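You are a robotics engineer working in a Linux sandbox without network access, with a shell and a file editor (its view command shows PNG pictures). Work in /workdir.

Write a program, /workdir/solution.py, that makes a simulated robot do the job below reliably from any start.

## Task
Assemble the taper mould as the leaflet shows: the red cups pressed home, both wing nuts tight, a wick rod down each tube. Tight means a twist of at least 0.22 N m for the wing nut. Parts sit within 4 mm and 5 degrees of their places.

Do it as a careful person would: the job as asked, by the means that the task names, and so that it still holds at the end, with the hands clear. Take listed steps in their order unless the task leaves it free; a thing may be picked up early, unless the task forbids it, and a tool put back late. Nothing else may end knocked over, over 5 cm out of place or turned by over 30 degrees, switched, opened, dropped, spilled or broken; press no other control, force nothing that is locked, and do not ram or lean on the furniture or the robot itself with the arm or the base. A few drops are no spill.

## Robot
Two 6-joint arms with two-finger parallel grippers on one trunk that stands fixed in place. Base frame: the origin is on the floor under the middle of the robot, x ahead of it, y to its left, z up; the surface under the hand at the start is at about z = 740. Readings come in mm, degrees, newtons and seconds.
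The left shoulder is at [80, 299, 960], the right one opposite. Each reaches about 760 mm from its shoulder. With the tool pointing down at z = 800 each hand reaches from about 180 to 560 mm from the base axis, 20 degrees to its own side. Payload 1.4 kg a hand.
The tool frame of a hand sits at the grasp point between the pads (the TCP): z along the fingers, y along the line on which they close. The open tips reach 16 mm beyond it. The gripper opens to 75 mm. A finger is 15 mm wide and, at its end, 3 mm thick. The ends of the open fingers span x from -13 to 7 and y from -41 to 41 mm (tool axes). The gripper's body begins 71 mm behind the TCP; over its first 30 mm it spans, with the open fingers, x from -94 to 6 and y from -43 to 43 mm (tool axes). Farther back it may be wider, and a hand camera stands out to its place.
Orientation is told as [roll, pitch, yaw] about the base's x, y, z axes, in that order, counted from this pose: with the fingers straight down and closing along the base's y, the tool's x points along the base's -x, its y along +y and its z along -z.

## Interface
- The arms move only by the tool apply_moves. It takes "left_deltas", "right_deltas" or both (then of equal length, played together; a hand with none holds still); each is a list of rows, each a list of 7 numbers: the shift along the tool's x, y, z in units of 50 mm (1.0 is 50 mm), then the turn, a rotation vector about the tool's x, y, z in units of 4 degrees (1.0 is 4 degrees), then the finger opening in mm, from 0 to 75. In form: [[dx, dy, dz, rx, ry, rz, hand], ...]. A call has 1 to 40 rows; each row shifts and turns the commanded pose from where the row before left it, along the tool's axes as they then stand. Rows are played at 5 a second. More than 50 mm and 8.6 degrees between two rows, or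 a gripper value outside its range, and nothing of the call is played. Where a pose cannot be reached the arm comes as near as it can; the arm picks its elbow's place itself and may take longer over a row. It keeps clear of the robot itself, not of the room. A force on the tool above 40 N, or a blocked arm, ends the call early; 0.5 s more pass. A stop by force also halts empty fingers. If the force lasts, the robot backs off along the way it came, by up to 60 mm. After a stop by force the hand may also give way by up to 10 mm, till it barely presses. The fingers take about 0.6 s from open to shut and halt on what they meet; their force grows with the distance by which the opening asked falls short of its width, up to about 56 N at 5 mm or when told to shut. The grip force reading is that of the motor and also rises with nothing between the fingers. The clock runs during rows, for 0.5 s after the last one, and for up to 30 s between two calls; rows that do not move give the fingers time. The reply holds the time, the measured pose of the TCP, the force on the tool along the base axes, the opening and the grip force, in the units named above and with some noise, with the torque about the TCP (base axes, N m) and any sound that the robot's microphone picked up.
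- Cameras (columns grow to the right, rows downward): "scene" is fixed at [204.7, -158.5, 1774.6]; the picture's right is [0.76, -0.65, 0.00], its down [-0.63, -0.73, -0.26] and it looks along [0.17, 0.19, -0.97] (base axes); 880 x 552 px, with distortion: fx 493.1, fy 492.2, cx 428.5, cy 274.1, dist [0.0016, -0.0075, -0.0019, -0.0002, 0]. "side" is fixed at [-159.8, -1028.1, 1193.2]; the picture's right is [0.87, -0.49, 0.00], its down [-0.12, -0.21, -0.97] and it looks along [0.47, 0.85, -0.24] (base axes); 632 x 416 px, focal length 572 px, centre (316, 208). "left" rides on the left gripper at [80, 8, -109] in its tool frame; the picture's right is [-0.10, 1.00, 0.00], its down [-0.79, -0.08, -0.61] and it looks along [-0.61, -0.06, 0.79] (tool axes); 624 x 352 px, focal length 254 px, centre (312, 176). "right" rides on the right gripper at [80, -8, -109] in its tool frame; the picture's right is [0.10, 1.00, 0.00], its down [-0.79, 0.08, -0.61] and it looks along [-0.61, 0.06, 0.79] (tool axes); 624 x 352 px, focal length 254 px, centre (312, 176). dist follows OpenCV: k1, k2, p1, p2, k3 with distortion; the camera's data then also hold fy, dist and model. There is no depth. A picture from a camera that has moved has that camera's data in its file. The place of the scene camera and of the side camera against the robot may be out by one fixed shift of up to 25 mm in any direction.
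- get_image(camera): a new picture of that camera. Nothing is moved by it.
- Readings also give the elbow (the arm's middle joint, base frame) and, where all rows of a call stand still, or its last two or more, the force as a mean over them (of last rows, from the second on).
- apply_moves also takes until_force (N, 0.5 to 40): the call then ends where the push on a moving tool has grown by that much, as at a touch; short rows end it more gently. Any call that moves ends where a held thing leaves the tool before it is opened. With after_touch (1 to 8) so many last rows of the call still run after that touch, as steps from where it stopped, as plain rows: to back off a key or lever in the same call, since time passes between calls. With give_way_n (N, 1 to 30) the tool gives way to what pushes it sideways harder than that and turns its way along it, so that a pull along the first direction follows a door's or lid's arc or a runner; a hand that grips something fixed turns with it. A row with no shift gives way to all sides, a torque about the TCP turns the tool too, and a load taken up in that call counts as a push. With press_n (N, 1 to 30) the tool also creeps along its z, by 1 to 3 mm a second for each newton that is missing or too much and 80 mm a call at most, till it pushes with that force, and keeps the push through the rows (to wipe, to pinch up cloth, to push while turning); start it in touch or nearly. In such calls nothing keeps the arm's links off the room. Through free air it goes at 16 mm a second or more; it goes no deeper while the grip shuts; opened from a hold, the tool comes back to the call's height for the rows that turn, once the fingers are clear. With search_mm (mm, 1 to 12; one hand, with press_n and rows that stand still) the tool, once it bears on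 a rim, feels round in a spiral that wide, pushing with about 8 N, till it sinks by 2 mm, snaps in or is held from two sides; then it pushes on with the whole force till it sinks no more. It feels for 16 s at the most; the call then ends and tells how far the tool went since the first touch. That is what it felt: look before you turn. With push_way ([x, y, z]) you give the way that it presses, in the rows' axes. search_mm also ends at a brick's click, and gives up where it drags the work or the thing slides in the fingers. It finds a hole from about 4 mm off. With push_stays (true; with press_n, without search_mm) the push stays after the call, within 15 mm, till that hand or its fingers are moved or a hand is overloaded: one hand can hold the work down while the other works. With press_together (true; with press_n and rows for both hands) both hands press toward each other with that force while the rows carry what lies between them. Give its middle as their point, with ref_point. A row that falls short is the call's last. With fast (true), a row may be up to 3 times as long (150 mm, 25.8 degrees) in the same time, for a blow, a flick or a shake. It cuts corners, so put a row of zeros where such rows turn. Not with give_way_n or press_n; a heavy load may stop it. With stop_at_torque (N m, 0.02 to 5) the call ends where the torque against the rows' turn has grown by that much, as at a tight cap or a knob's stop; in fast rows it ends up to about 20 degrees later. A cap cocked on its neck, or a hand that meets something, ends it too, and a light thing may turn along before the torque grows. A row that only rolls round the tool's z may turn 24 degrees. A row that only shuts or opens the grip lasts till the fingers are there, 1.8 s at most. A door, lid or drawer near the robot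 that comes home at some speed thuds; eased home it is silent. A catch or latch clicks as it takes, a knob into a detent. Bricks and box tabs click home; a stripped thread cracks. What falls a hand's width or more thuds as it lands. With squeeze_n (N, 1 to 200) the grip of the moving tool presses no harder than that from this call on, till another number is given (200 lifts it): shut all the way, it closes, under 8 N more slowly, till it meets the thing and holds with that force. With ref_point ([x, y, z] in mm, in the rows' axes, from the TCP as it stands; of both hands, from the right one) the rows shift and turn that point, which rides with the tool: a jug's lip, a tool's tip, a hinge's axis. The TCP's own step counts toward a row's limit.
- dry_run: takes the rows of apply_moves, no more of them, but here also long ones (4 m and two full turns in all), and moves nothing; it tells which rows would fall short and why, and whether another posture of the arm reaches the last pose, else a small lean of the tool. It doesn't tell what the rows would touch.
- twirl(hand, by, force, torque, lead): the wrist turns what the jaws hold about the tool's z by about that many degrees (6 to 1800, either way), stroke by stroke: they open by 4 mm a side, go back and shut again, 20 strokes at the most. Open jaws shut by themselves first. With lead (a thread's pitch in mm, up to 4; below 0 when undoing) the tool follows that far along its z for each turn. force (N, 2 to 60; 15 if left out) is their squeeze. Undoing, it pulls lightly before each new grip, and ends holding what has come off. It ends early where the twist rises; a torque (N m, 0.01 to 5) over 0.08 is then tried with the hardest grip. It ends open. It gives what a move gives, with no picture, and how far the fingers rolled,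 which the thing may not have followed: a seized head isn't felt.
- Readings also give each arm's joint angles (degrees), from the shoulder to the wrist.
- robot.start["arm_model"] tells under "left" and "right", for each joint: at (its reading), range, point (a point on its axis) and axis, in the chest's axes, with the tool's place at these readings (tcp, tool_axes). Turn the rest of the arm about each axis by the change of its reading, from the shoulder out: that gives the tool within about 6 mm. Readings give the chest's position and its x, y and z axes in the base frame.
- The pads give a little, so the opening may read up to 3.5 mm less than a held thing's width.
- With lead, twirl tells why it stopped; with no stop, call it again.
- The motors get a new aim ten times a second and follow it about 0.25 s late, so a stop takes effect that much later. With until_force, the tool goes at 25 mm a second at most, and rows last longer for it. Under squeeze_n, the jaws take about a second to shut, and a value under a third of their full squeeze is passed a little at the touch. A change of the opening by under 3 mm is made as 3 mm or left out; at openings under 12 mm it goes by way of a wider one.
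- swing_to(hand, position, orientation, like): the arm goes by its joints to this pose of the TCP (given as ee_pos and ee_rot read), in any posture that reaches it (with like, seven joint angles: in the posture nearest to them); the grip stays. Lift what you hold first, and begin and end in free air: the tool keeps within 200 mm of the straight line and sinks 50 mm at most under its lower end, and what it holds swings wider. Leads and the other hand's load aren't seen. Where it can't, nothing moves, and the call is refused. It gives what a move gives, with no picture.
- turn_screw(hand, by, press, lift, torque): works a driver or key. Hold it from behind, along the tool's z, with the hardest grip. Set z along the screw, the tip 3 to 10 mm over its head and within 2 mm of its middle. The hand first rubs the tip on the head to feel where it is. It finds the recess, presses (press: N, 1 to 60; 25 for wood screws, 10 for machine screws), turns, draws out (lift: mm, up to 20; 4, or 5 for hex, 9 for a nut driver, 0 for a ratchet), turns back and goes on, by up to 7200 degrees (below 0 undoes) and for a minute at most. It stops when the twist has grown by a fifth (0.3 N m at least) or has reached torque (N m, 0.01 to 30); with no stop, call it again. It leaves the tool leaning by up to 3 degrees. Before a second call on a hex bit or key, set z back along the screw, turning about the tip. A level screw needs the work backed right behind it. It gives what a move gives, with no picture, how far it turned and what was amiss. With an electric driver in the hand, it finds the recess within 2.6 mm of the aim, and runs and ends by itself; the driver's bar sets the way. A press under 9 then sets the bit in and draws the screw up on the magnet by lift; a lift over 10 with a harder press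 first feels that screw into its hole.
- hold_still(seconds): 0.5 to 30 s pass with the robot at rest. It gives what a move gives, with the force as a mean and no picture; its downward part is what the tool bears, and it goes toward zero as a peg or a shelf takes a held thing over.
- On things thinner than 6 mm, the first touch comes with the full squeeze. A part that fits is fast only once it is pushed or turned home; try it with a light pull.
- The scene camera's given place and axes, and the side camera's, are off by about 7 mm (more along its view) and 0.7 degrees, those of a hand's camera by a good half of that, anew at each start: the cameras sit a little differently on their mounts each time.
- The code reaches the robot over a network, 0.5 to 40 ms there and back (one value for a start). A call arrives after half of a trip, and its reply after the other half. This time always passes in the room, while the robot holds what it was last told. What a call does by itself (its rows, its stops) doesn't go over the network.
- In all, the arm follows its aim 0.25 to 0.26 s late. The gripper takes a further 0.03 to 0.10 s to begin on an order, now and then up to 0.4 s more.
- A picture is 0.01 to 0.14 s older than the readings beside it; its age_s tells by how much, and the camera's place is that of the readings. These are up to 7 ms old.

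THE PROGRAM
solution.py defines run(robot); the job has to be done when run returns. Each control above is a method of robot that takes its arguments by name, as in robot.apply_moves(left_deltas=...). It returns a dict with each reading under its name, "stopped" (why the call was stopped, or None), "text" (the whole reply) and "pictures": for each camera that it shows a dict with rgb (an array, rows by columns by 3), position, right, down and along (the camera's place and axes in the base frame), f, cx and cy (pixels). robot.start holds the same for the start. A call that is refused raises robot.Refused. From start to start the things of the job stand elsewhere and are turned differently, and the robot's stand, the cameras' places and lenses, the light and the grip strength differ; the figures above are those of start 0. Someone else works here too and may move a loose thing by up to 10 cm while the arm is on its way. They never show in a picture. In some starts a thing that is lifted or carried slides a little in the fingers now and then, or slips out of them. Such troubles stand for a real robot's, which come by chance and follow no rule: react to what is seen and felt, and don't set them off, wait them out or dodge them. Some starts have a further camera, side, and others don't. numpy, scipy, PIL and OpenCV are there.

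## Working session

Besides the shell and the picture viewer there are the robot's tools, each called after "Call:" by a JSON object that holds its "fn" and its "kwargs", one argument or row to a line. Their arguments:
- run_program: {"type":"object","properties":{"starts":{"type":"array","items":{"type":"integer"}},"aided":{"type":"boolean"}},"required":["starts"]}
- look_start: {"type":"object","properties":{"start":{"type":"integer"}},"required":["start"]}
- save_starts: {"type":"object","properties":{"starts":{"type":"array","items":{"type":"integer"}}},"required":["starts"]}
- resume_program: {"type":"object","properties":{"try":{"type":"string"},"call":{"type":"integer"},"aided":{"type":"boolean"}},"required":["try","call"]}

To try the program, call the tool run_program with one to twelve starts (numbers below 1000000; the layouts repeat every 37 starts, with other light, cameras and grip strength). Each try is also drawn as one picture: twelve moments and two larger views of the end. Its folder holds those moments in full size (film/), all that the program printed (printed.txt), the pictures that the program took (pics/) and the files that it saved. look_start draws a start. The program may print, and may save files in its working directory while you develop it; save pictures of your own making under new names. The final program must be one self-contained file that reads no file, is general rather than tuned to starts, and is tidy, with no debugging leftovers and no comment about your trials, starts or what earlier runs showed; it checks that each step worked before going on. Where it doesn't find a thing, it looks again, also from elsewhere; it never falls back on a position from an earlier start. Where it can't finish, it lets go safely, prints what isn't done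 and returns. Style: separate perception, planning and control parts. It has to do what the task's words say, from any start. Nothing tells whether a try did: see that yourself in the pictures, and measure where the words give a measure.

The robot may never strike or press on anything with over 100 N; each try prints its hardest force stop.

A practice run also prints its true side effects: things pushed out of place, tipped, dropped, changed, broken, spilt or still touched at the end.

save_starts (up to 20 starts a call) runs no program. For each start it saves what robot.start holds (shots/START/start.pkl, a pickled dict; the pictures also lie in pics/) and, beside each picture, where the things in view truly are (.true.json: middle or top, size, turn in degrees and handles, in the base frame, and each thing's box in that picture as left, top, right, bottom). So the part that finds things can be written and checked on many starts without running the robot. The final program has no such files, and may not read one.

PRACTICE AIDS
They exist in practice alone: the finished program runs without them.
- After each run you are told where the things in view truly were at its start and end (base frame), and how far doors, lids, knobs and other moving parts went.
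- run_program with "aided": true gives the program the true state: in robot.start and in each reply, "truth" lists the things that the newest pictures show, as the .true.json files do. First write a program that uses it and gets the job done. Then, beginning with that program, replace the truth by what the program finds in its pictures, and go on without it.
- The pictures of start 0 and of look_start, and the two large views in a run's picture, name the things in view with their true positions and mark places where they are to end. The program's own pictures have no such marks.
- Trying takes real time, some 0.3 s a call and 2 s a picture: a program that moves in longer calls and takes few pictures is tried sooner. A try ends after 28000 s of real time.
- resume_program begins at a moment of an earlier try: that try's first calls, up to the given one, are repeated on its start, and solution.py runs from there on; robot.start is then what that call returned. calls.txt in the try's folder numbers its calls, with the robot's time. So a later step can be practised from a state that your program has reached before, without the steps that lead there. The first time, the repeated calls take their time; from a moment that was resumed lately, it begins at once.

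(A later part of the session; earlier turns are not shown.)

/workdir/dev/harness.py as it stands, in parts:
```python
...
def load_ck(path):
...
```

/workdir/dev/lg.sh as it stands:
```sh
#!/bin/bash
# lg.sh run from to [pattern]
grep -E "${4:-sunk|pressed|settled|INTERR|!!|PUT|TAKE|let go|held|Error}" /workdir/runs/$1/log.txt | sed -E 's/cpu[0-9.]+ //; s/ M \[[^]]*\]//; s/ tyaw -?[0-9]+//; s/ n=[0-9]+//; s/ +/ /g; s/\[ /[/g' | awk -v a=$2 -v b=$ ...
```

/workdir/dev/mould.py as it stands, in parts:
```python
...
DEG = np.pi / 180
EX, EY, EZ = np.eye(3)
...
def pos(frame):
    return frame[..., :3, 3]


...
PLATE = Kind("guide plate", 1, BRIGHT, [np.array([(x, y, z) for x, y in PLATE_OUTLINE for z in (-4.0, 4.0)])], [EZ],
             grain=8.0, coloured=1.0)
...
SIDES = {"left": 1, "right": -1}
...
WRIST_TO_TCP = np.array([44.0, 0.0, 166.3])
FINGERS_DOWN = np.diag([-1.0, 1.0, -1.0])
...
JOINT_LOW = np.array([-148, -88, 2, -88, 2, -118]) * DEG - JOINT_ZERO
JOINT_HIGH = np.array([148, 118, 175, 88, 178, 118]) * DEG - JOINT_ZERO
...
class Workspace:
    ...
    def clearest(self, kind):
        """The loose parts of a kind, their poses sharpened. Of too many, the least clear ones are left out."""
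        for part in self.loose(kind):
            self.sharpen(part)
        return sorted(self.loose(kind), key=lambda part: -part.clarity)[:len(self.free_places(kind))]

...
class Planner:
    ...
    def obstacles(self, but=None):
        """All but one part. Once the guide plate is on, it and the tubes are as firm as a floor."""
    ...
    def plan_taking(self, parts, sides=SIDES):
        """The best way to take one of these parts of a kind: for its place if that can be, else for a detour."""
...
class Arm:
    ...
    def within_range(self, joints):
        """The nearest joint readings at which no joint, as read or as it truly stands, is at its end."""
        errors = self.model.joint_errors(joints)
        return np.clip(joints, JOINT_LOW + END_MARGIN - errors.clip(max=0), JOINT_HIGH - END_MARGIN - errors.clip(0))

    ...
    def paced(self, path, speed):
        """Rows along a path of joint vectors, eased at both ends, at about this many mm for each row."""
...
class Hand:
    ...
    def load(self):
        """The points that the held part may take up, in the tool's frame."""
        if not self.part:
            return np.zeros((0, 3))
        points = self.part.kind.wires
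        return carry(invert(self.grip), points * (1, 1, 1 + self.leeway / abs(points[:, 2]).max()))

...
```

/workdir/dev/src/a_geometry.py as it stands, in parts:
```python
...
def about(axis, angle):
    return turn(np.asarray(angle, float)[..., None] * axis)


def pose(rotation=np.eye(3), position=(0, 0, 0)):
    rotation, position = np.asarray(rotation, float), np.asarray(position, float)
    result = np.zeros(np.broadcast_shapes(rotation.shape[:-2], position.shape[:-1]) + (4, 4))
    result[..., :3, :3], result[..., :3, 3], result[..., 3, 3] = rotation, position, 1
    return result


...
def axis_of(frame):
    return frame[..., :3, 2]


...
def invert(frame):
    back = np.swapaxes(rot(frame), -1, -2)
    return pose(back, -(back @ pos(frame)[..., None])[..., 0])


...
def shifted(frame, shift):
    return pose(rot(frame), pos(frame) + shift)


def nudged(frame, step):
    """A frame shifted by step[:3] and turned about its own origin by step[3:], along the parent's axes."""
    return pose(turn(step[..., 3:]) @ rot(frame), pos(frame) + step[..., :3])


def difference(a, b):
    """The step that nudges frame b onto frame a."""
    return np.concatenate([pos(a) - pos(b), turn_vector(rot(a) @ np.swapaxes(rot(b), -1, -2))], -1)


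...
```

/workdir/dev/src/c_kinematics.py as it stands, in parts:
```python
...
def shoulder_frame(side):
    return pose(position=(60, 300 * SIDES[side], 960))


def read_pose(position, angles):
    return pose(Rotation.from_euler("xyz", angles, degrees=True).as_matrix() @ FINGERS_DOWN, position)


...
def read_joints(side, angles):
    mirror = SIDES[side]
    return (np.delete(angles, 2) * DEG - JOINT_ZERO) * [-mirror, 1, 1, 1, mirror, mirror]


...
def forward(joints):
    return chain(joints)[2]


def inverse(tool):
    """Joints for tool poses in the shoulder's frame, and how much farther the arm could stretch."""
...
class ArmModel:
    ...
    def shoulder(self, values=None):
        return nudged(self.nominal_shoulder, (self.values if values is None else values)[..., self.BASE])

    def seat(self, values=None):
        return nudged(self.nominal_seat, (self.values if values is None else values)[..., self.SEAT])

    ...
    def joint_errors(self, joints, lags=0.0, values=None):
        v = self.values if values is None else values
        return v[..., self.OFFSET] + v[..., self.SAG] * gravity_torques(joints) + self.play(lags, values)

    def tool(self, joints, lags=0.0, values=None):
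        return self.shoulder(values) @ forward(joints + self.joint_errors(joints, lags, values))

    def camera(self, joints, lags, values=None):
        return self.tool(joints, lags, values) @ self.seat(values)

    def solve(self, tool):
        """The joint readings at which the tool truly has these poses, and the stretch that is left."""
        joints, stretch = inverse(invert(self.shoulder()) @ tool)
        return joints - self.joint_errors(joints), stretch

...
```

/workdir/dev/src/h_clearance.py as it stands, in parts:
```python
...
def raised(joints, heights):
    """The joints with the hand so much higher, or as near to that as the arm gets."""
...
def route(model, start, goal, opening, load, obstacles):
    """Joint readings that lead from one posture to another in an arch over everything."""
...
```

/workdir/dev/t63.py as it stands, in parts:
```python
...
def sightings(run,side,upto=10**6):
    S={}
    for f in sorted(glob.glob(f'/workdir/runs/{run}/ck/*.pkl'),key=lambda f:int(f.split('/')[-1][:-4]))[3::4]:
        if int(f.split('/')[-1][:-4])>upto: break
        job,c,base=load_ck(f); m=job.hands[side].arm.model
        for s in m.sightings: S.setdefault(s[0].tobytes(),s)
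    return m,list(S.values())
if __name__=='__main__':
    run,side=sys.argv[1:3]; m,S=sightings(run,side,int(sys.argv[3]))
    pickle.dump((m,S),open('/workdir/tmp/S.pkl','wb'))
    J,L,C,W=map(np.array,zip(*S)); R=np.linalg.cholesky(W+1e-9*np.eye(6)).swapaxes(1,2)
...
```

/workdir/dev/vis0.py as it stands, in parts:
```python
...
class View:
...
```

View /workdir/tmp/a.png

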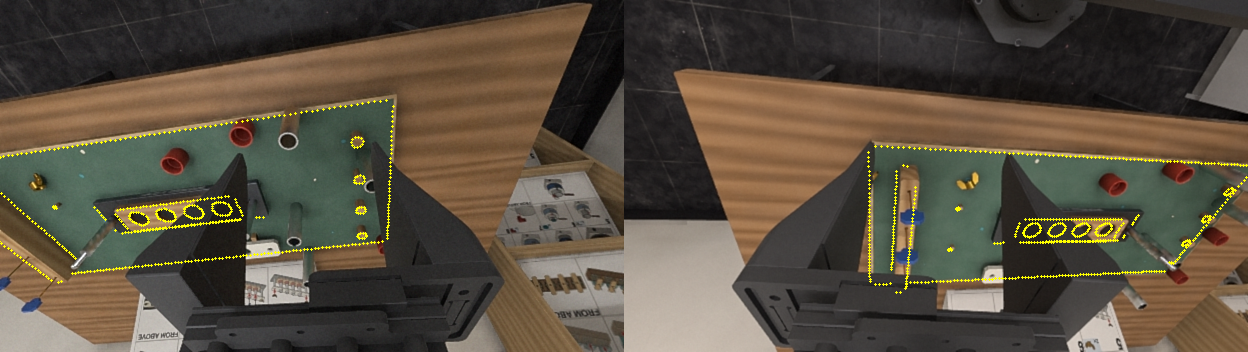

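```bash
cd /workdir/dev; python3 - <<'EOF'
from harness import *
import glob
np.set_printoptions(precision=2)
for run in ('030_start123','030_start141'):
  cks=sorted(glob.glob(f'/workdir/runs/{run}/ck/*.pkl'),key=lambda f:int(f.split('/')[-1][:-4]))
  for f in cks[1:14:2]:
    job,c,b=load_ck(f)
    for side in ('right',):
        a=job.hands[side].arm; r=a.reply
        j=read_joints(side,np.array(r[f'{side}_joint angles']))
        rep=invert(shoulder_frame(side))@read_pose(np.array(r[f'{side}_ee_pos']),np.array(r[f'{side}_ee_rot']))
        print(run,c,side,r[f'{side}_joint angles'],difference(rep,forward(j))/[1,1,1,DEG,DEG,DEG],r['chest position'],r['chest axes'][0])
EOF
```

```text
030_start123 35 right [4.8, 32.1, 0.0, 73.4, 63.9, 92.1, 10.7] [-0.03 -0.22 -0.14 -0.03  0.01 -0.02] [-0.0, 0.0, 959.9] [1.0, 0.0, 0.0]
030_start123 64 right [21.0, 55.2, 0.0, 56.2, 58.2, 91.8, 7.6] [-0.01 -0.28  0.39 -0.02  0.04  0.03] [-0.0, 0.0, 959.9] [1.0, 0.0, 0.0]
030_start123 91 right [14.9, 50.6, 0.0, 65.4, 54.5, 92.3, 1.7] [ 0.14 -0.33  0.19  0.02 -0.03 -0.07] [-0.0, 0.0, 959.9] [1.0, 0.0, 0.0]
030_start123 125 right [-65.2, -10.0, 0.0, 103.3, 77.3, 89.7, -1.9] [-0.24  0.   -0.02  0.01 -0.01 -0.02] [-0.0, 0.0, 959.9] [1.0, 0.0, 0.0]
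030_start123 158 right [-65.2, -10.0, 0.0, 103.3, 77.3, 89.7, -1.9] [-0.24  0.   -0.02  0.01 -0.01 -0.02] [-0.0, 0.0, 959.9] [1.0, 0.0, 0.0]
030_start123 184 right [47.7, 51.7, 0.0, 67.4, 49.1, 91.9, 4.3] [ 0.28 -0.14  0.32 -0.01  0.   -0.01] [-0.0, 0.0, 959.9] [1.0, 0.0, 0.0]
030_start123 197 right [40.3, 50.2, 0.0, 47.8, 69.7, 92.2, 38.8] [-0.5   0.34 -0.    0.    0.03  0.02] [-0.0, 0.0, 959.9] [1.0, 0.0, 0.0]
030_start141 35 right [3.4, 28.7, 0.0, 81.9, 68.2, 89.3, 11.1] [-0.13  0.12 -0.09 -0.01  0.04 -0.1 ] [-0.1, 0.1, 960.0] [1.0, 0.0, 0.0]
030_start141 49 right [39.1, 50.9, 0.0, 47.7, 80.0, 88.8, -23.2] [ 0.01  0.28  0.46  0.01 -0.06 -0.01] [-0.1, 0.1, 960.0] [1.0, 0.0, 0.0]
030_start141 64 right [46.0, 50.2, 0.0, 63.0, 65.7, 88.6, -8.6] [-0.24  0.34 -0.12 -0.01 -0.02  0.1 ] [-0.1, 0.1, 960.0] [1.0, 0.0, 0.0]
030_start141 91 right [27.5, 55.7, 0.0, 57.6, 65.0, 88.9, 0.0] [ 0.33 -0.11  0.5   0.05 -0.09 -0.  ] [-0.1, 0.1, 960.0] [1.0, 0.0, 0.0]
030_start141 114 right [-64.7, -9.6, 0.0, 103.5, 76.5, 90.3, -0.1] [-0.07 -0.23 -0.03 -0.13  0.03  0.08] [-0.1, 0.1, 960.0] [1.0, 0.0, 0.0]
030_start141 141 right [19.7, 23.9, 0.0, 112.9, 11.8, 83.7, -6.5] [-0.23 -0.24 -0.34 -0.04  0.08 -0.02] [-0.1, 0.1, 960.0] [1.0, 0.0, 0.0]
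030_start141 162 right [-64.7, -9.9, 0.0, 103.6, 76.2, 90.0, 0.6] [ 0.2  -0.17 -0.14 -0.    0.01  0.01] [-0.1, 0.1, 960.0] [1.0, 0.0, 0.0]
```

```bash
cd /workdir/dev; cat > t65.py <<'EOF'
import sys
from harness import *
from scipy.optimize import least_squares
m,S=pickle.load(open('/workdir/tmp/S.pkl','rb'))
np.set_printoptions(precision=2)
J,L,C,W=map(np.array,zip(*S)); R=np.linalg.cholesky(W+1e-9*np.eye(6)).swapaxes(1,2)
def fwd(q,X):
    a,s,e,p,l,r=q.T; P=lambda i:nudged(np.eye(4),X[i])
    return (pose(about(EZ,a))@pose(position=20*EX)@P(0)@pose(about(EY,s))@pose(position=264*EZ)@P(1)@pose(about(EY,e))@pose(position=252.24*EX)@P(2)@pose(about(EY,p))
      @pose(position=-74*EZ)@P(3)@pose(about(EX,l))@P(4)@pose(about(EZ,r))@pose(FINGERS_DOWN)@pose(position=WRIST_TO_TCP))
U=np.r_[5,5,5,3*DEG,3*DEG,3*DEG]
for use in ([],[0],[1],[2],[3],[4],[0,1,2,3,4]):
    mask=np.zeros((5,1)); mask[use]=1
    def cam(z):
        v=m.EXPECTED+z[:30]*m.SPREAD
        return m.shoulder(v)@fwd(J+m.joint_errors(J,L,v),z[30:].reshape(5,6)*U*mask)@m.seat(v)
    def res(z):
        v=m.EXPECTED+z[:30]*m.SPREAD
        return np.r_[(R@difference(C,cam(z))[...,None]).ravel(),z,(v[m.SEAT]-m.values[m.SEAT])/m.SPREAD[m.SEAT]*20]
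    r=least_squares(res,np.r_[(m.values-m.EXPECTED)/m.SPREAD,np.zeros(30)],loss='soft_l1',f_scale=2)
    e=difference(C,cam(r.x)); print(use,'cost',round(r.cost),np.sqrt((e[:,:3]**2).mean(0)),r.x[30:].reshape(5,6)[use].ravel(),r.x[6:12])
EOF
python3 t65.py
```

```text
[] cost 386 [1.72 1.22 2.77] [] [-0.29  0.4   0.77  2.18  0.83  0.57]
[0] cost 351 [1.29 1.2  2.9 ] [-1.38 -0.69 -0.1  -0.08  0.74 -0.04] [-0.09  0.23 -2.02  2.43  0.88  0.49]
[1] cost 292 [1.2  1.19 2.77] [ 0.14 -0.46 -1.61 -0.02 -0.18 -0.1 ] [-0.18  0.07 -0.06  2.38  0.91  0.54]
[2] cost 322 [1.28 1.24 2.4 ] [-1.65 -0.61  0.81  0.    1.03  0.04] [-0.17  2.76 -0.36  1.53  0.82  0.48]
[3] cost 337 [1.31 1.27 3.12] [-1.73 -0.61 -0.13  0.4   0.12 -0.83] [-0.15  2.02 -1.15  2.3   0.4   1.12]
[4] cost 337 [1.33 1.25 3.12] [-1.18 -0.66 -0.43  0.4  -0.53  0.23] [-0.14  1.8  -1.12  2.8   0.4   0.31]
[0, 1, 2, 3, 4] cost 251 [1.15 1.16 2.28] [ 1.06  0.16 -0.39 -0.16  0.43 -0.11  0.21  0.17 -1.76 -0.1  -0.15 -0.09 -1.25  0.18  0.38  0.01  0.92  0.09 -0.17  0.18  1.44  0.35  0.76 -0.57 -0.22 -1.45  0.35  0.35 -0.35  0.41] [-0.04  0.14 -0.05  1.34  0.35  0.55]
```

```bash
cd /workdir/dev; W=175 ./lg.sh 030_start123 420 640 'INTERR|!!|PUT|TAKE|let go|confirm|LOSE|SEARCH|took|RIDD|look|pressed' | head -90
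```

```text
 420 935 look86 r 101/135 s3 m[0.3 0.4 0.1] hf 37/112 s1 d[-0.4 -0.1 0.7 -0.5 0.6 0.3] held tube [-1.9 23.7 827. ] tilt 1 err [-2.9 -2.3 1. ] ttilt 1
 421 936 let go tube [-1.9 23.7 827. ] tilt 1 err [-1.9 -2.3 1. ] ttilt 1 tcp [-6.3 21.3 853.9] sl 29 F [-0.3 -0.2 1.3] w 33.9 g 0
 423 938 look87 r 121/148 s5 m[0.6 -0.1 -0. ]
 423 938 confirm tube yaw 30 ev 0.26 1.18 0.80 tube [0. 26. 826.] tilt 0 err [0. 0. 0.] ttilt 0
 425 943 look88 r 177/193 s5 m[0.4 -0.3 0.2]
 425 943 confirm tube yaw 30 ev 1.00 0.06 0.42 tube [0. 26. 826.] tilt 0 err [0. 0. 0.] ttilt 0
 426 951 TAKE left tube [165.8 204.2 794. ] tilt 0 err [-0.2 -0.8 -0. ] ttilt 0 cost 3.4 slant 45 open 40
 428 957 look89 l 63/68 s0 m[-0. -0.2 0. ]
 430 958 look90 l 32/80 s0 m[-0. 0. -0.]
 435 970 took tcp [161.8 207.1 815.3] sl 45 F [-1.9 0.1 0.3] w 23.2 g 25
 436 970 look91 l 35/88 s1 m[-0. 0. 0.] hf 24/110 s1 d[-0.5 -0.2 0.3 0.5 0.3 -0.5] held tube [165.9 204.2 794. ] tilt 1 err [0.9 1.2 -0. ] ttilt 1
 437 972 PUT 1 cost 2.8 [0. -26. 826.] slant 45
 439 977 look92 l 78/111 s2 m[-0.2 -0.2 0.3] hf 24/110 s0 d[0.4 -0. -0.1 0.4 0.3 -0.4] held tube [-1. -21.7 873.6] tilt 1 err [1. 0.3 0.6] ttilt 1
 445 988 look93 l 76/114 s5 m[-0.2 -0.4 0.4] hf 36/110 s1 d[0.7 0. 0.1 0.4 0.2 -0.4] held tube [-0.2 -25.5 845.1] tilt 1 err [0.8 1.5 0.1] ttilt 2
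 448 995 look94 l 96/119 s4 m[-0.4 -0.4 0.2] hf 36/111 s1 d[0.3 -0.1 0.4 0.2 1.2 -0.2] held tube [1.8 -25.3 826.8] tilt 1 err [0.8 1.7 0.8] ttilt 1
 449 996 let go tube [1.8 -25.3 826.8] tilt 1 err [1.8 1.7 0.8] ttilt 0 tcp [-3. -24.5 848.3] sl 45 F [1.6 -0.9 0.9] w 34.2 g 0
 457 1014 look95 r 150/156 s4 m[0.3 -0. 0.2]
 457 1014 confirm tube yaw -15 ev 1.00 0.15 0.53 tube [0. -26. 826.] tilt 0 err [0. 1. 0.] ttilt 0
 457 1014 TAKE right plate [127.4 1.8 770.3] tilt 0 err [0.4 1.8 -0.7] ttilt 0 cost 6.8 slant 16 open 61
 458 1018 !! stopped in row 9 (right hand): the arm was blocked; the commanded pose is now the measured one
 458 1018 INTERR Trying again: stopped in row 9 (right hand): the arm was blocked; the commanded pose is now the measured one.
 460 1022 !! stopped in row 8 (right hand): the arm was blocked (hand on something outside); the commanded pose is now the measured one
 465 1028 look96 r 134/176 s0 m[2.9 1.7 2.5]
 465 1028 confirm tube yaw 15 ev 1.00 0.54 0.61 tube [0. -78. 826.] tilt 0 err [0. 0. 0.] ttilt 0
 467 1034 look97 r 151/176 s19 m[-0.5 -0.4 -0.3]
 467 1034 confirm tube yaw -45 ev 1.00 1.20 0.83 tube [0. 78. 826.] tilt 0 err [0. 1. 0.] ttilt 0
 469 1041 look98 r 136/140 s11 m[-0.5 -0.5 -0.5]
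 469 1041 confirm tube yaw 30 ev 1.00 0.13 0.62 tube [0. 26. 826.] tilt 0 err [0. 0. 0.] ttilt 0
 471 1044 look99 r 123/150 s1 m[-0. 0. -0.4]
 471 1044 confirm tube yaw -15 ev 1.00 0.22 0.58 tube [0. -26. 826.] tilt 0 err [0. 0. 0.] ttilt 0
 471 1044 TAKE right plate [127.3 2. 770.4] tilt 0 err [0.3 2. -0.6] ttilt 0 cost 10.2 slant 14 open 61
 472 1048 !! stopped in row 9 (right hand): the arm was blocked; the commanded pose is now the measured one
 472 1048 INTERR Trying again: stopped in row 9 (right hand): the arm was blocked; the commanded pose is now the measured one.
 474 1051 !! stopped in row 7 (right hand): the arm was blocked (hand on something outside); the commanded pose is now the measured one
 479 1057 look100 r 123/160 s3 m[12.6 4.8 12.6]
 479 1057 confirm tube yaw 15 ev 1.00 -0.05 0.00 tube [0. -78. 826.] tilt 0 err [6. 0. -1.] ttilt 9
 479 1057 LOSE tube [0. -78. 826.] tilt 0 err [6. 0. -1.] ttilt 9
 479 1057 INTERR Trying again: the tube isn't in its place.
 483 1068 look101 r 78/137 s22 m[2. 0.8 0.3]
 483 1068 confirm tube yaw -45 ev 1.00 0.17 0.11 tube [0. 78. 826.] tilt 0 err [0. 1. 0.] ttilt 0
 483 1068 LOSE tube [0. 78. 826.] tilt 0 err [0. 1. 0.] ttilt 0
 483 1068 INTERR Trying again: the tube isn't in its place.
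 489 1076 look102 r 131/183 s17 m[2. 0.2 0.5]
 489 1076 confirm tube yaw 30 ev 0.60 0.65 0.78 tube [0. 26. 826.] tilt 0 err [0. 0. 0.] ttilt 0
 491 1082 look103 r 151/170 s4 m[-0. 0. -0.]
 491 1082 confirm tube yaw -15 ev 1.00 -0.04 0.05 tube [0. -26. 826.] tilt 0 err [5. 1. -1.] ttilt 8
 491 1082 LOSE tube [0. -26. 826.] tilt 0 err [5. 1. -1.] ttilt 8
 491 1082 INTERR Trying again: the tube isn't in its place.
 493 1086 SEARCH tube
 495 1093 LOSE tube [-32. -76. 794.] tilt 0
 497 1097 look104 r 138/195 s10 m[0.4 -0.2 -0.1]
 499 1099 look105 r 154/209 s6 m[0.4 -0.2 0.1]
 501 1105 look106 r 64/85 s8 m[0. 0.3 0.2]
 502 1108 !! heard: pop
 503 1108 confirm tube yaw 0 ev 0.54 1.20 1.00 tube [0. -78. 826.] tilt 0 err [0. 0. 0.] ttilt 0
 503 1108 look107 r 112/142 s14 m[1.2 -0.4 -1. ]
 505 1116 look108 r 127/159 s5 m[0.1 0.5 0.2]
 507 1123 look109 r 91/119 s1 m[-0.1 0.1 0.2]
 510 1136 look110 l 141/145 s1 m[-0.3 -0.1 0.2]
 513 1146 look111 r 87/120 s4 m[0.1 0.4 -0.4]
 521 1170 look112 l 68/70 s0 m[-0.1 -0.1 0.1]
 524 1183 look113 r 93/93 s6 m[0.6 0.3 -0.2]
 526 1188 look114 r 39/47 s9 m[-0. 0. -0.]
 537 1213 LOSE rod [113.2 -335.5 795.6] tilt 128 err [-2.8 -14.5 -14.4] ttilt 1
 537 1213 look115 r 72/94 s15 m[-0.7 1.1 0.4]
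 539 1219 look116 r 53/57 s15 m[-0.6 1.2 0.3]
 547 1233 look117 l 22/22 s1 m[0. 0. 0.]
 549 1235 look118 l 32/32 s1 m[-0. 0. 0.]
 551 1238 look119 l 66/66 s7 m[-0. -0.3 -0. ]
 553 1250 !! stopped in row 19 (right hand): the arm was blocked; the commanded pose is now the measured one
 553 1250 INTERR Trying again: stopped in row 19 (right hand): the arm was blocked; the commanded pose is now the measured one.
 555 1253 TAKE right tube [0. 26. 826.] tilt 0 err [0. 0. 0.] ttilt 0 cost 0.4 slant 8 open 40
 558 1259 look120 r 142/218 s1 m[4.5 0.1 -5.2]
 558 1259 confirm tube yaw 30 ev 0.79 1.12 0.45 tube [0. 26. 826.] tilt 0 err [0. 0. 0.] ttilt 0
 563 1271 took tcp [-2.3 25.1 854.5] sl 8 F [2.2 -0.4 1.2] w 22.7 g 25
 568 1282 !! stopped in row 7 (right hand): the arm was blocked; the commanded pose is now the measured one
 568 1282 pressed tcp [-6.2 24.7 848.6] sl 7 F [-1.5 -0.7 5.6] w 22.7 g 39
 569 1283 let go tube [-4.6 25.9 820.1] tilt 1 err [-4.6 -0.1 -5.9] ttilt 0 tcp [-8.5 26.6 842. ] sl 6 F [-0.6 -0.3 -0.1] w 33.6 g 0
 571 1284 confirm tube yaw 0 ev 1.00 1.20 0.73 tube [0. -78. 826.] tilt 0 err [0. 0. 0.] ttilt 0
 571 1284 look121 r 166/224 s6 m[-0.4 -0.5 0.4]
 571 1284 confirm tube yaw 30 ev 0.69 0.97 0.87 tube [0. 26. 826.] tilt 0 err [0. 0. 0.] ttilt 0
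 571 1284 TAKE right tube [26.7 -83.4 818. ] tilt 0 err [26.7 -5.4 -8. ] ttilt 0 cost 0.4 slant 7 open 40
 579 1293 LOSE tube [26.7 -83.4 818. ] tilt 0 err [26.7 -5.4 -8. ] ttilt 0
 579 1293 look122 r 128/194 s11 m[-1.1 0.5 0.2]
 579 1293 INTERR Trying again: the part isn't where it was.
 581 1296 SEARCH tube
 585 1308 look123 r 158/185 s18 m[0.5 -0.4 0.3]
 587 1314 LOSE tube [-61.7 -32.1 789. ] tilt 90 err [-1.7 -2.1 10. ] ttilt 113
 587 1314 look124 r 154/212 s14 m[-0.3 -0.2 -0.3]
 589 1320 look125 r 152/173 s11 m[0.4 0.5 0.6]
```

```bash
cd /workdir/dev; python3 - <<'EOF'
from harness import *
rec=pickle.load(open('/workdir/runs/030_start123/rec.pkl','rb'))
for r in rec:
    if 453<=r[0]<=478 or 550<=r[0]<=554 or 167<=r[0]<=174: print(r[0],round(r[1]),r[2][0],'q',(r[4]/DEG).round(1),'lag',((r[3]-r[4])/DEG).round(1),'F',r[6],'tcp',pos(r[9]),'z',axis_of(r[9]).round(2).tolist())
job,c,b=load_ck('/workdir/runs/030_start123/ck/457.pkl')
h=job.hands['right']; a=h.arm
t=job.planner.plan_taking(job.workspace.clearest(PLATE)); print(t.cost,t.side)
q=raised(a.model.solve(t.tool)[0],np.array(75.))
path=route(a.model,a.joints,q,75,h.load(),job.planner.obstacles())
P=a.paced(path,34)
for p in P[:16]: print((p/DEG).round(1),pos(a.model.tool(p)),(a.within_range(p)-p)/DEG)
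print(JOINT_LOW/DEG,JOINT_HIGH/DEG)
EOF
cat src/h_clearance.py
```

```text
167 327 r q [ 28.5  57.1 -44.3 -23.9  -4.3 -90.4] lag [-0.6  1.5 -2.2  2.2 -0.5  0.2] F [1.7 0.2 0. ] tcp [ -0.3  79.3 793.8] z [0.02, -0.03, -1.0]
168 329 r q [ 28.7  56.9 -44.1 -23.9  -4.3 -90.7] lag [-0.8  1.7 -2.5  2.2 -0.4  0.5] F [-2.9 -1.4  0. ] tcp [ -1.7  80.5 794.4] z [0.02, -0.03, -1.0]
169 332 r q [ 28.5  56.8 -44.  -24.1  -4.2 -90.7] lag [-0.6  1.8 -2.6  2.3 -0.5  0.5] F [ 0.   0.2 -0.9] tcp [ -0.6  79.5 794.9] z [0.03, -0.03, -1.0]
170 335 r q [ 28.7  57.5 -46.  -22.   -4.2 -90.7] lag [-0.8  1.1 -0.5  0.3 -0.6  0.6] F [0.  0.2 0.1] tcp [ -1.1  80.9 798. ] z [0.01, -0.03, -1.0]
171 337 r q [ 28.7  58.3 -43.1 -25.2  -3.7 -91. ] lag [0. 0. 0. 0. 0. 0.] F [-2.6 -3.8  1.6] tcp [ -4.6  79.1 779.2] z [0.0, -0.03, -1.0]
172 341 r q [ 28.1  63.  -67.3 -24.7   6.7 -17.6] lag [0. 0. 0. 0. 0. 0.] F [-2.  -1.6  3.4] tcp [ 51.4 100.1 847.9] z [0.2, 0.28, -0.94]
173 343 r q [ 28.1  64.9 -68.3 -23.9   6.9 -17.6] lag [0. 0. 0. 0. 0. 0.] F [ 2.1  0.  -0.7] tcp [ 48.2  98.8 835.2] z [0.18, 0.27, -0.95]
174 344 r q [ 28.   63.5 -63.4 -20.6   7.4 -17.7] lag [0. 0. 0. 0. 0. 0.] F [2.7 0.1 1. ] tcp [ 20.3  85.3 824.6] z [0.07, 0.22, -0.97]
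454 1001 l q [-49.1  61.2 -60.2 -42.4  22.3  29. ] lag [-0.3 -1.2 -2.6  1.8  0.   0.3] F [-0.4  0.  -0.6] tcp [ -0.2 -20.5 871.3] z [0.68, -0.19, -0.71]
455 1008 l q [ 64.1 -10.   -1.3   0.2   1.3   0.8] lag [ 1.1 -1.   0.7  0.8 -1.5 -1.1] F [1.  0.6 0. ] tcp [-352.6  616.2 1019.6] z [0.06, 0.14, -0.99]
456 1014 r q [ 25.6  39.7 -29.7 -20.9  -2.6  92.8] lag [ 0.2  0.7 -0.6 -0.2 -0.1  0.4] F [-2.3 -1.6  0.4] tcp [  7.6 -38.2 867.7] z [0.01, -0.0, -1.0]
458 1018 r q [ 22.9  61.8 -63.1 -24.6  -0.6  66.5] lag [0. 0. 0. 0. 0. 0.] F [-1.6 -1.4 -0.6] tcp [111.9  -6.4 839.2] z [0.23, 0.13, -0.97]
459 1020 r q [ 23.   61.8 -63.8 -24.7  -0.6  66.5] lag [-0.  -0.   0.8  0.1 -0.   0. ] F [-1.  -0.7 -1.2] tcp [114.8  -4.6 842.9] z [0.24, 0.13, -0.96]
460 1022 r q [ 23.1  60.5 -62.9 -18.8  -0.5  66.5] lag [0. 0. 0. 0. 0. 0.] F [-1.1 -0.2  1.8] tcp [ 90.5 -13.1 846. ] z [0.15, 0.1, -0.98]
462 1026 r q [ 17.1  47.6 -37.7 -17.1  -2.4  26.1] lag [-0.2 -3.1  1.8 -1.1 -0.4 -0.4] F [3.3 1.1 0.2] tcp [-12.5 -85.8 844.6] z [-0.06, -0.02, -1.0]
464 1028 r q [ 17.1  46.1 -37.4 -17.5  -2.4  26. ] lag [-0.2 -1.6  1.4 -0.7 -0.4 -0.3] F [2.2 1.4 0.9] tcp [ -9.8 -85.3 853.5] z [-0.03, -0.01, -1.0]
466 1034 r q [ 23.1  49.3 -41.9 -19.6  12.8 -99.8] lag [ 0.3  0.3  0.3 -0.4  0.4 -0.6] F [-0.4  0.6  1.4] tcp [  1.1  78.  864.7] z [-0.07, 0.25, -0.97]
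468 1041 r q [ 31.4  49.1 -44.8 -14.5  -2.3  72. ] lag [ 0.1 -0.7 -0.  -0.1 -0.3  0.6] F [1.5 0.4 0. ] tcp [  0.8  13.3 860.8] z [-0.01, -0.01, -1.0]
470 1044 r q [ 24.1  47.6 -42.7 -15.5  -2.2  34.3] lag [-0.3 -0.7 -0.   0.1 -0.3 -0.5] F [ 0.6  0.8 -0.6] tcp [ -8.  -34.2 863.1] z [-0.0, 0.0, -1.0]
472 1048 r q [ 19.1  64.1 -67.2 -20.8  -6.6  69.8] lag [0. 0. 0. 0. 0. 0.] F [-2.1 -1.6 -1.1] tcp [126.1 -60.1 841.6] z [0.24, 0.0, -0.97]
473 1049 r q [ 19.1  64.1 -64.3 -20.9  -6.6  69.9] lag [ 0.  -0.  -2.9  0.  -0.  -0.1] F [-8.9 -2.3 -1.7] tcp [115.1 -63.8 826.6] z [0.19, -0.01, -0.98]
474 1051 r q [ 19.2  64.8 -60.3 -18.7  -6.4  70. ] lag [0. 0. 0. 0. 0. 0.] F [-0.5  0.5 -0.4] tcp [ 88.7 -71.8 801.3] z [0.08, -0.05, -1.0]
476 1056 r q [ 19.   36.3 -23.2 -22.7  -2.2  99.5] lag [-0.2 -1.7  1.6 -1.5  0.3  0.2] F [ 2.6 -0.3  1.4] tcp [  5.5 -88.3 863.4] z [-0.02, -0.0, -1.0]
478 1057 r q [ 19.   35.5 -22.8 -23.4  -2.2  99.4] lag [-0.2 -0.9  1.2 -0.7  0.3  0.2] F [2.2 0.3 0.5] tcp [  7.6 -87.8 867.4] z [0.0, 0.0, -1.0]
550 1238 l q [ -4.1   6.9  20.3 -31.4  15.6 -98.6] lag [-1.3 -2.4  0.6  0.7 -1.2  0.9] F [ 0.1 -0.1  0. ] tcp [-143.1  484.4  883.2] z [0.07, 0.27, -0.96]
552 1245 l q [64.1 -9.4 -1.8 -0.3  1.6  0.9] lag [ 1.1 -1.6  0.1  1.3 -1.8 -0.3] F [0.1 0.  0.6] tcp [-352.9  618.7 1020.4] z [0.06, 0.15, -0.99]
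553 1250 r q [-22.6  63.8 -53.9 -58.   -2.1  42.6] lag [0. 0. 0. 0. 0. 0.] F [-2.2  1.2 -1.3] tcp [ 154.8 -453.7  805.8] z [0.55, -0.22, -0.8]
554 1251 r q [-22.6  63.9 -54.6 -58.   -2.2  42.6] lag [-0.  -0.2  0.7 -0.1  0.1  0. ] F [-1.7  0.9  0.2] tcp [ 156.9 -454.5  807.9] z [0.56, -0.22, -0.8]
6.753635440537513 right
[ 25.6  39.3 -31.5 -18.8  -2.6  92.8] [  7.6 -37.  877.8] [0. 0. 0. 0. 0. 0.]
[ 25.6  38.7 -36.3 -13.4  -2.6  92.8] [  7.7 -36.9 903.2] [0. 0. 0. 0. 0. 0.]
[ 25.2  42.  -43.  -12.1  -2.3  89.2] [ 24.5 -31.4 908. ] [0. 0. 0. 0. 0. 0.]
[ 24.9  45.4 -49.7 -10.7  -2.1  85.9] [ 39.7 -26.6 912. ] [0. 0. 0. 0. 0. 0.]
[ 24.5  49.3 -56.5 -10.   -1.8  82.1] [ 56.  -21.7 911.3] [0. 0. 0. 0. 0. 0.]
[ 24.1  53.4 -62.2 -10.8  -1.5  77.9] [ 73.  -16.7 903.5] [0. 0. 0. 0. 0. 0.]
[ 23.5  57.7 -65.  -15.6  -1.   72.6] [ 93.2 -11.1 880.4] [0. 0. 0. 0. 0. 0.]
[ 23.1  61.  -66.7 -19.7  -0.7  68.2] [108.2  -7.1 861.5] [0. 0. 0. 0. 0. 0.]
[ 22.9  62.5 -67.3 -21.8  -0.5  66.1] [115.2  -5.4 851.9] [0. 0. 0. 0. 0. 0.]
[-148.   -88.  -101.8 -164.2  -88.  -118. ] [148.  118.   71.2  11.8  88.  118. ]
# ======================================================================================================
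# Planning: reach, clearance and routes
# ======================================================================================================

TABLE = corners((-260, -900, 700), (700, 900, TABLE_TOP))
FLOORS = [TABLE, BOARD, BASE, BLOCK + 3 * EZ] + RESTS  # the fingers go down with a cup as it is pressed home
FIXTURES = [RACK] + POSTS + [cylinder(radius, MAT_TOP, top, (x, y), 8) for x, y, radius, top in PEGS]
LEAST_GAP, SAFE_GAP, GOOD_GAP, TRAVEL_GAP = 0.5, 3.0, 9.0, 14.0
LEAST_BEND, SAFE_BEND = 10 * DEG, 22 * DEG
LAST_RESORT = 30.0  # the cost of going below a safe gap or a safe bend of the elbow
FINGERTIP_BALL = 5.0  # only the balls of the fingertips are smaller than this


class Obstacles:
    """Convex pieces to keep clear of. The fingertips may come closer to the floors than to the others."""

    def __init__(self, pieces, floors=FLOORS):
        self.pieces = [(piece.min(0), piece.max(0), faces(piece).astype(np.float32), is_floor)
                       for group, is_floor in ((pieces, False), (floors, True)) for piece in group]

    def gaps(self, balls, at_work=False):
        """The least gap, up to a little over the one for travel, for each set of balls (x, y, z, radius)."""
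        flat, far = balls.reshape(-1, 4).astype(np.float32), TRAVEL_GAP + 1
        gaps = np.full(len(flat), far, np.float32)
        lows, highs = (np.ascontiguousarray(flat[:, :3].T + sign * (flat[:, 3] + far)) for sign in (-1, 1))
        low_most, high_most = lows.min(1, initial=np.inf), highs.max(1, initial=-np.inf)
        for low, high, planes, is_floor in self.pieces:
            if (low < high_most).all() and (high > low_most).all():
                near = np.flatnonzero((lows[2] < high[2]) & (lows[1] < high[1]) & (highs[1] > low[1]))
                near = near[(lows[0, near] < high[0]) & (highs[0, near] > low[0])]
                heights = (planes[:, :3] @ flat[near, :3].T + planes[:, 3:]).max(0) - flat[near, 3]
                if is_floor and at_work:
                    heights = np.where(flat[near, 3] < FINGERTIP_BALL, 5 + 4 * heights, heights)
                gaps[near] = np.minimum(gaps[near], heights)
        return gaps.reshape(balls.shape[:-1]).min(-1)


def hand_balls():
    """Balls that fill the shut hand, and for each the side to which it moves as the hand opens."""
    levels, balls = np.array(FINGER_LEVELS[::-1]), []
    for z in (14.7, 10, 4, -3, -11, -21, -33, -47, -62):
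        back, radius = np.interp(z, levels[:, 0], levels[:, 1]), np.interp(z, levels[:, 0], levels[:, 2]) / 2
        for x in np.linspace(back + radius, FINGER_FRONT - radius, int((FINGER_FRONT - back) / (2 * radius + 4)) + 2):
            balls += [(x, side * radius, z, radius + 0.02 * (14.7 - z), side) for side in (1, -1)]
    balls += [(x, y, -84, 19, 0) for x in (-80, -56, -32, -8) for y in (-29, 0, 29)]
    balls += [(-44, 0, z, 36, 0) for z in (-115, -145)] + [(x, 0, -117, 12, 0) for x in (5, 25, 45, 65)]
    return np.array(balls + [(87, y, -119, 24, 0) for y in (-6, 6)])


HAND_BALLS = hand_balls()


def arm_balls(model, joints, opening, load=np.zeros((0, 3))):
    """Balls that fill the hand, the wrist and the forearm at these joint readings, with a load's points."""
    points, axes, tool = chain(joints + model.joint_errors(joints, 0.0))
    hand = HAND_BALLS[:, :3] + np.asarray(opening)[..., None, None] / 2 * HAND_BALLS[:, 4:] * EY
    elbow, pitch, lean = points[..., 2, :], points[..., 3, :], points[..., 4, :]
    links = [lean, lean + 60 * axes[..., 4, :], pitch, 0.75 * pitch + 0.25 * elbow, 0.5 * pitch + 0.5 * elbow]
    centres = np.concatenate([carry(tool, hand), np.stack(links, -2), carry(tool, load)], -2)
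    radii = np.r_[HAND_BALLS[:, 3], 40, 40, 42, 36, 36, np.zeros(len(load))]
    return np.concatenate([carry(model.shoulder(), centres), radii[:, None] + 0 * centres[..., :1]], -1)


def strain(model, joints):
    """A cost for postures near the ends of the arm's reach; infinite beyond them."""
    both = np.stack([joints, joints + model.joint_errors(joints, 0.0)])
    margin = np.minimum(both - JOINT_LOW, JOINT_HIGH - both).min((0, -1))
    margin, bend = np.minimum(margin - 3 * DEG, 70 * DEG - abs(joints[..., 4])), joints[..., 2] + np.pi / 2
    costs = np.maximum(1 - np.minimum(margin, bend - SAFE_BEND) / (12 * DEG), 0) ** 2 + LAST_RESORT * (bend < SAFE_BEND)
    return np.where((margin > 0) & (bend > LEAST_BEND), costs, np.inf)


def crowding(gaps):
    costs = 2 * np.maximum((GOOD_GAP - gaps) / (GOOD_GAP - SAFE_GAP), 0) ** 2 + LAST_RESORT * (gaps < SAFE_GAP)
    return np.where(gaps > LEAST_GAP, costs, np.inf)


def slant(tools):
    return angle_between(axis_of(tools), -EZ)


def raised(joints, heights):
    """The joints with the hand so much higher, or as near to that as the arm gets."""
    tools = shifted(forward(joints), heights[..., None] * EZ)
    for _ in range(3):
        lifted, stretch = inverse(tools)
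        lack = np.maximum((UPPER_ARM + FOREARM) * (1 - np.cos(SAFE_BEND / 2)) - stretch, 0)
        tools = shifted(tools, -1.1 * lack[..., None] * heading(lifted[..., 0]))
    lifted = np.clip(inverse(tools)[0], JOINT_LOW + 2 * DEG, JOINT_HIGH - 2 * DEG)
    lifted[..., 4:] = joints[..., 4:]
    return lifted


def upper_hull(heights):
    """The lowest arch that passes over all these evenly spaced heights."""
    first, last, between = np.ix_(*[np.arange(len(heights))] * 3)
    chords = heights[first] + (heights[last] - heights[first]) * (between - first) / np.maximum(last - first, 1)
    return np.where((first <= between) & (between <= last), chords, 0).max((0, 1))


def route(model, start, goal, opening, load, obstacles):
    """Joint readings that lead from one posture to another in an arch over everything."""
    count = int(np.clip(abs(goal - start).max() / (2.5 * DEG), 3, 48))
    direct, heights = np.linspace(start, goal, count), np.arange(0, 260, 12.0)
    postures = raised(direct[:, None] + 0 * heights[:, None], heights + 0 * direct[:, :1])
    gaps = obstacles.gaps(arm_balls(model, postures, opening, load))
    tight = gaps < np.minimum(TRAVEL_GAP, gaps.max(1, keepdims=True))
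    needed = np.minimum((tight * (heights + heights[1])).max(1), heights[-1])
    arch = upper_hull(np.maximum(needed, np.maximum(np.r_[needed[1:], 0], np.r_[0, needed[:-1]])))
    climb, sink = np.arange(0, arch[0], 10), np.arange(0, arch[-1], 10)[::-1]
    return raised(direct[np.r_[0 * climb, np.arange(count), 0 * sink - 1].astype(int)], np.r_[climb, arch, sink])[1:]
```

```bash
cd /workdir/dev; cat > t67.py <<'EOF'
import sys,json
from harness import *
from scipy.optimize import least_squares
from t63 import sightings
np.set_printoptions(precision=2)
def fit(m,S,mode,q0):
    J,L,C,W=map(np.array,zip(*S)); R=np.linalg.cholesky(W+1e-9*np.eye(6)).swapaxes(1,2)
    def true(z,J,L):
        v=m.EXPECTED+z[:30]*m.SPREAD; s=z[30:33]*15
        if mode=='none': return J+m.joint_errors(J,L,v)
        if mode=='before': q=inverse(shifted(forward(J),s))[0]
        if mode=='tool': q=inverse(forward(J)@pose(position=s))[0]
        if mode=='azi': q=inverse(shifted(forward(J),about(EZ,J[...,0])@s))[0]
        return q+m.joint_errors(q,L,v)
    def cam(z):
        v=m.EXPECTED+z[:30]*m.SPREAD
        return m.shoulder(v)@forward(true(z,J,L))@m.seat(v)
    def res(z):
        v=m.EXPECTED+z[:30]*m.SPREAD
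        return np.r_[(R@difference(C,cam(z))[...,None]).ravel(),z,(v[m.SEAT]-m.values[m.SEAT])/m.SPREAD[m.SEAT]*20]
    r=least_squares(res,np.r_[(m.values-m.EXPECTED)/m.SPREAD,np.zeros(3)],loss='soft_l1',f_scale=2)
    e=difference(C,cam(r.x)); v=m.EXPECTED+r.x[:30]*m.SPREAD
    print(f'  {mode:6s} cost {r.cost:.0f} rms',np.sqrt((e[:,:3]**2).mean(0)),'shift',r.x[30:]*15,'base',v[:3].round(1),(v[3:6]/DEG),'off',(v[6:12]/DEG).round(1),'err0',(pos(forward(true(r.x,q0,np.zeros(6))))-pos(forward(q0))).round(1))
if __name__=='__main__':
    for a in sys.argv[1:]:
      run,n=a.split(':')
      for side in SIDES:
        m,S=sightings(run,side,int(n)); print(run,side,len(S))
        p=json.load(open(f'/workdir/runs/{run}/pics/000_{side}.json')); p['rgb']=np.zeros((2,2,3))
        q0=inverse(invert(shoulder_frame(side))@View(p).camera@invert(m.nominal_seat))[0]
        for mode in ('none','before','tool','azi'): fit(m,S,mode,q0)
EOF
python3 t67.py 030_start123:250 030_start140:500 030_start128:400
```

```text
030_start123 left 18
  none   cost 25 rms [0.34 0.32 0.26] shift [0. 0. 0.] base [-1.8 -0.8 -4.7] [-0.09 -1.04 -0.08] off [-0.2  0.1  0.1  1.8  0.2 -2.7] err0 [-7.6  6.1 -1.6]
  before cost 25 rms [0.33 0.3  0.24] shift [-3.87  7.62 -5.27] base [ 2.  -8.5  0.8] [-0.05 -0.99 -0.08] off [-0.2  0.1  0.1  1.8  0.2 -2.7] err0 [-11.5  13.7  -6.8]
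  tool   cost 24 rms [0.36 0.32 0.24] shift [-0.26  0.11  0.54] base [-2.  -0.7 -4.4] [-0.09 -1.05 -0.08] off [-0.2  0.1  0.1  1.8  0.2 -2.7] err0 [-7.2  6.1 -2.2]
  azi    cost 24 rms [0.32 0.29 0.25] shift [-0.49 -0.87 -4.17] base [-1.5 -0.8 -0.2] [-0.1  -0.99 -0.06] off [-0.1  0.2  0.   1.8  0.2 -2.8] err0 [-8.   5.7 -5.7]
030_start123 right 34
  none   cost 386 rms [1.72 1.22 2.77] shift [0. 0. 0.] base [26.8 -2.5 -2.4] [-0.06 -0.54 -0.19] off [-0.4  0.4  0.8  8.7  2.5  2.3] err0 [-33.5  26.8  -0.4]
  before cost 349 rms [1.5  1.17 2.84] shift [-23.29 -19.47 -18.71] base [49.7 17.3 17.9] [-0.35  0.19 -0.25] off [-0.6  0.3  0.2  8.7  2.3  2.5] err0 [-53.8   9.3 -18.2]
  tool   cost 377 rms [1.71 1.25 2.75] shift [ 0.24 -1.19  5.85] base [27.  -2.6  1.5] [-0.07 -0.52 -0.17] off [-0.4 -0.2  1.   8.8  2.5  2.2] err0 [-34.9  26.8  -5.3]
  azi    cost 351 rms [1.32 1.23 2.92] shift [-6.43 -3.71 -7.62] base [28.8 -1.2  6.5] [-0.11 -0.34 -0.09] off [-0.2  2.2 -1.6  9.4  2.4  1.9] err0 [-36.1  25.7  -6.3]
030_start140 left 66
  none   cost 115 rms [0.35 0.39 0.3 ] shift [0. 0. 0.] base [ 19.3 -16.2  -3.6] [-0.07 -1.25 -0.15] off [-0.3  0.2  0.5  1.3  0.4 -2.8] err0 [-8.1  3.5 -3.2]
  before cost 106 rms [0.31 0.34 0.3 ] shift [-24.4    1.13  -7.24] base [ 43.8 -17.6   4.4] [-0.02 -1.07 -0.15] off [-0.3  0.1  0.6  1.2  0.4 -2.8] err0 [-32.5   4.8 -10.1]
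  tool   cost 114 rms [0.36 0.38 0.3 ] shift [-0.17  0.09  0.38] base [ 19.2 -16.2  -3.4] [-0.07 -1.25 -0.15] off [-0.3  0.2  0.5  1.3  0.4 -2.8] err0 [-7.9  3.5 -3.6]
  azi    cost 104 rms [0.33 0.36 0.29] shift [-1.54  0.01 -3.08] base [ 19.9 -16.7   0.5] [-0.02 -1.15 -0.15] off [-0.3  0.5  0.3  1.3  0.4 -2.8] err0 [-8.5  3.6 -6.4]
030_start140 right 45
  none   cost 114 rms [0.53 0.56 0.29] shift [0. 0. 0.] base [ -6.1 -14.8   0.6] [ 0.27 -0.86 -0.21] off [-0.5  0.3 -0.4 -2.8 -0.2 -3.7] err0 [11.2 -4.5 -4. ]
  before cost 109 rms [0.47 0.52 0.3 ] shift [11.    2.91 -5.59] base [-17.2 -17.7   6.4] [ 0.23 -0.82 -0.21] off [-0.5  0.4 -0.4 -2.9 -0.2 -3.7] err0 [22.6 -1.5 -9.6]
  tool   cost 111 rms [0.54 0.58 0.28] shift [-0.21  0.01  0.98] base [ -6.  -14.9   0.8] [ 0.27 -0.87 -0.2 ] off [-0.5  0.2 -0.3 -2.8 -0.2 -3.7] err0 [11.1 -4.3 -4.8]
  azi    cost 96 rms [0.42 0.39 0.31] shift [-3.15 -0.87  4.19] base [ -4.6 -13.5  -2.1] [ 0.18 -0.72 -0.2 ] off [-0.5  0.8 -0.8 -2.9 -0.2 -3.7] err0 [ 9.7 -4.7 -0.1]
030_start128 left 46
  none   cost 104 rms [0.35 0.4  0.41] shift [0. 0. 0.] base [-2.5 19.8 -3.1] [-0.03 -1.08 -0.02] off [-0.   0.2  0.4  1.8 -1.1 -3. ] err0 [-5.6 -6.  -3.5]
  before cost 101 rms [0.33 0.37 0.39] shift [-14.43   5.21  -9.01] base [12.  14.4  6.4] [ 0.01 -0.96 -0.02] off [-0.   0.1  0.5  1.7 -1.1 -3. ] err0 [-19.8  -1.1 -12.5]
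  tool   cost 102 rms [0.34 0.42 0.4 ] shift [-0.15 -0.45 -0.7 ] base [-2.4 19.7 -3.7] [-0.03 -1.07 -0.01] off [-0.   0.2  0.4  1.8 -1.1 -3. ] err0 [-5.5 -6.4 -2.7]
  azi    cost 95 rms [0.33 0.37 0.4 ] shift [-2.2   0.14 -1.82] base [-1.2 19.1 -0.4] [-0.   -1.02 -0.03] off [-0.1  0.4  0.3  1.7 -1.1 -2.9] err0 [-6.7 -6.6 -5.5]
030_start128 right 37
  none   cost 83 rms [0.32 0.44 0.34] shift [0. 0. 0.] base [-23.9  21.   -1.1] [ 0.01 -0.89 -0.14] off [-0.3  0.1 -0.1 -2.1  0.8  3.9] err0 [ 8.  -6.7 -3.7]
  before cost 83 rms [0.33 0.43 0.34] shift [-4.33  3.15 -3.84] base [-19.6  17.8   2.8] [ 0.02 -0.89 -0.15] off [-0.3  0.1 -0.1 -2.2  0.8  3.9] err0 [ 3.6 -3.6 -7.5]
  tool   cost 81 rms [0.35 0.42 0.34] shift [-0.43  0.06  0.73] base [-23.8  20.9  -0.8] [ 0.01 -0.9  -0.14] off [-0.3 -0.1 -0.  -2.1  0.8  3.9] err0 [ 8.1 -6.4 -4.2]
  azi    cost 80 rms [0.31 0.39 0.34] shift [-0.97  1.67 -0.6 ] base [-23.3  20.9  -0.3] [ 0.01 -0.84 -0.19] off [-0.4  0.2 -0.3 -2.1  0.8  4. ] err0 [ 8.3 -5.6 -4. ]
```

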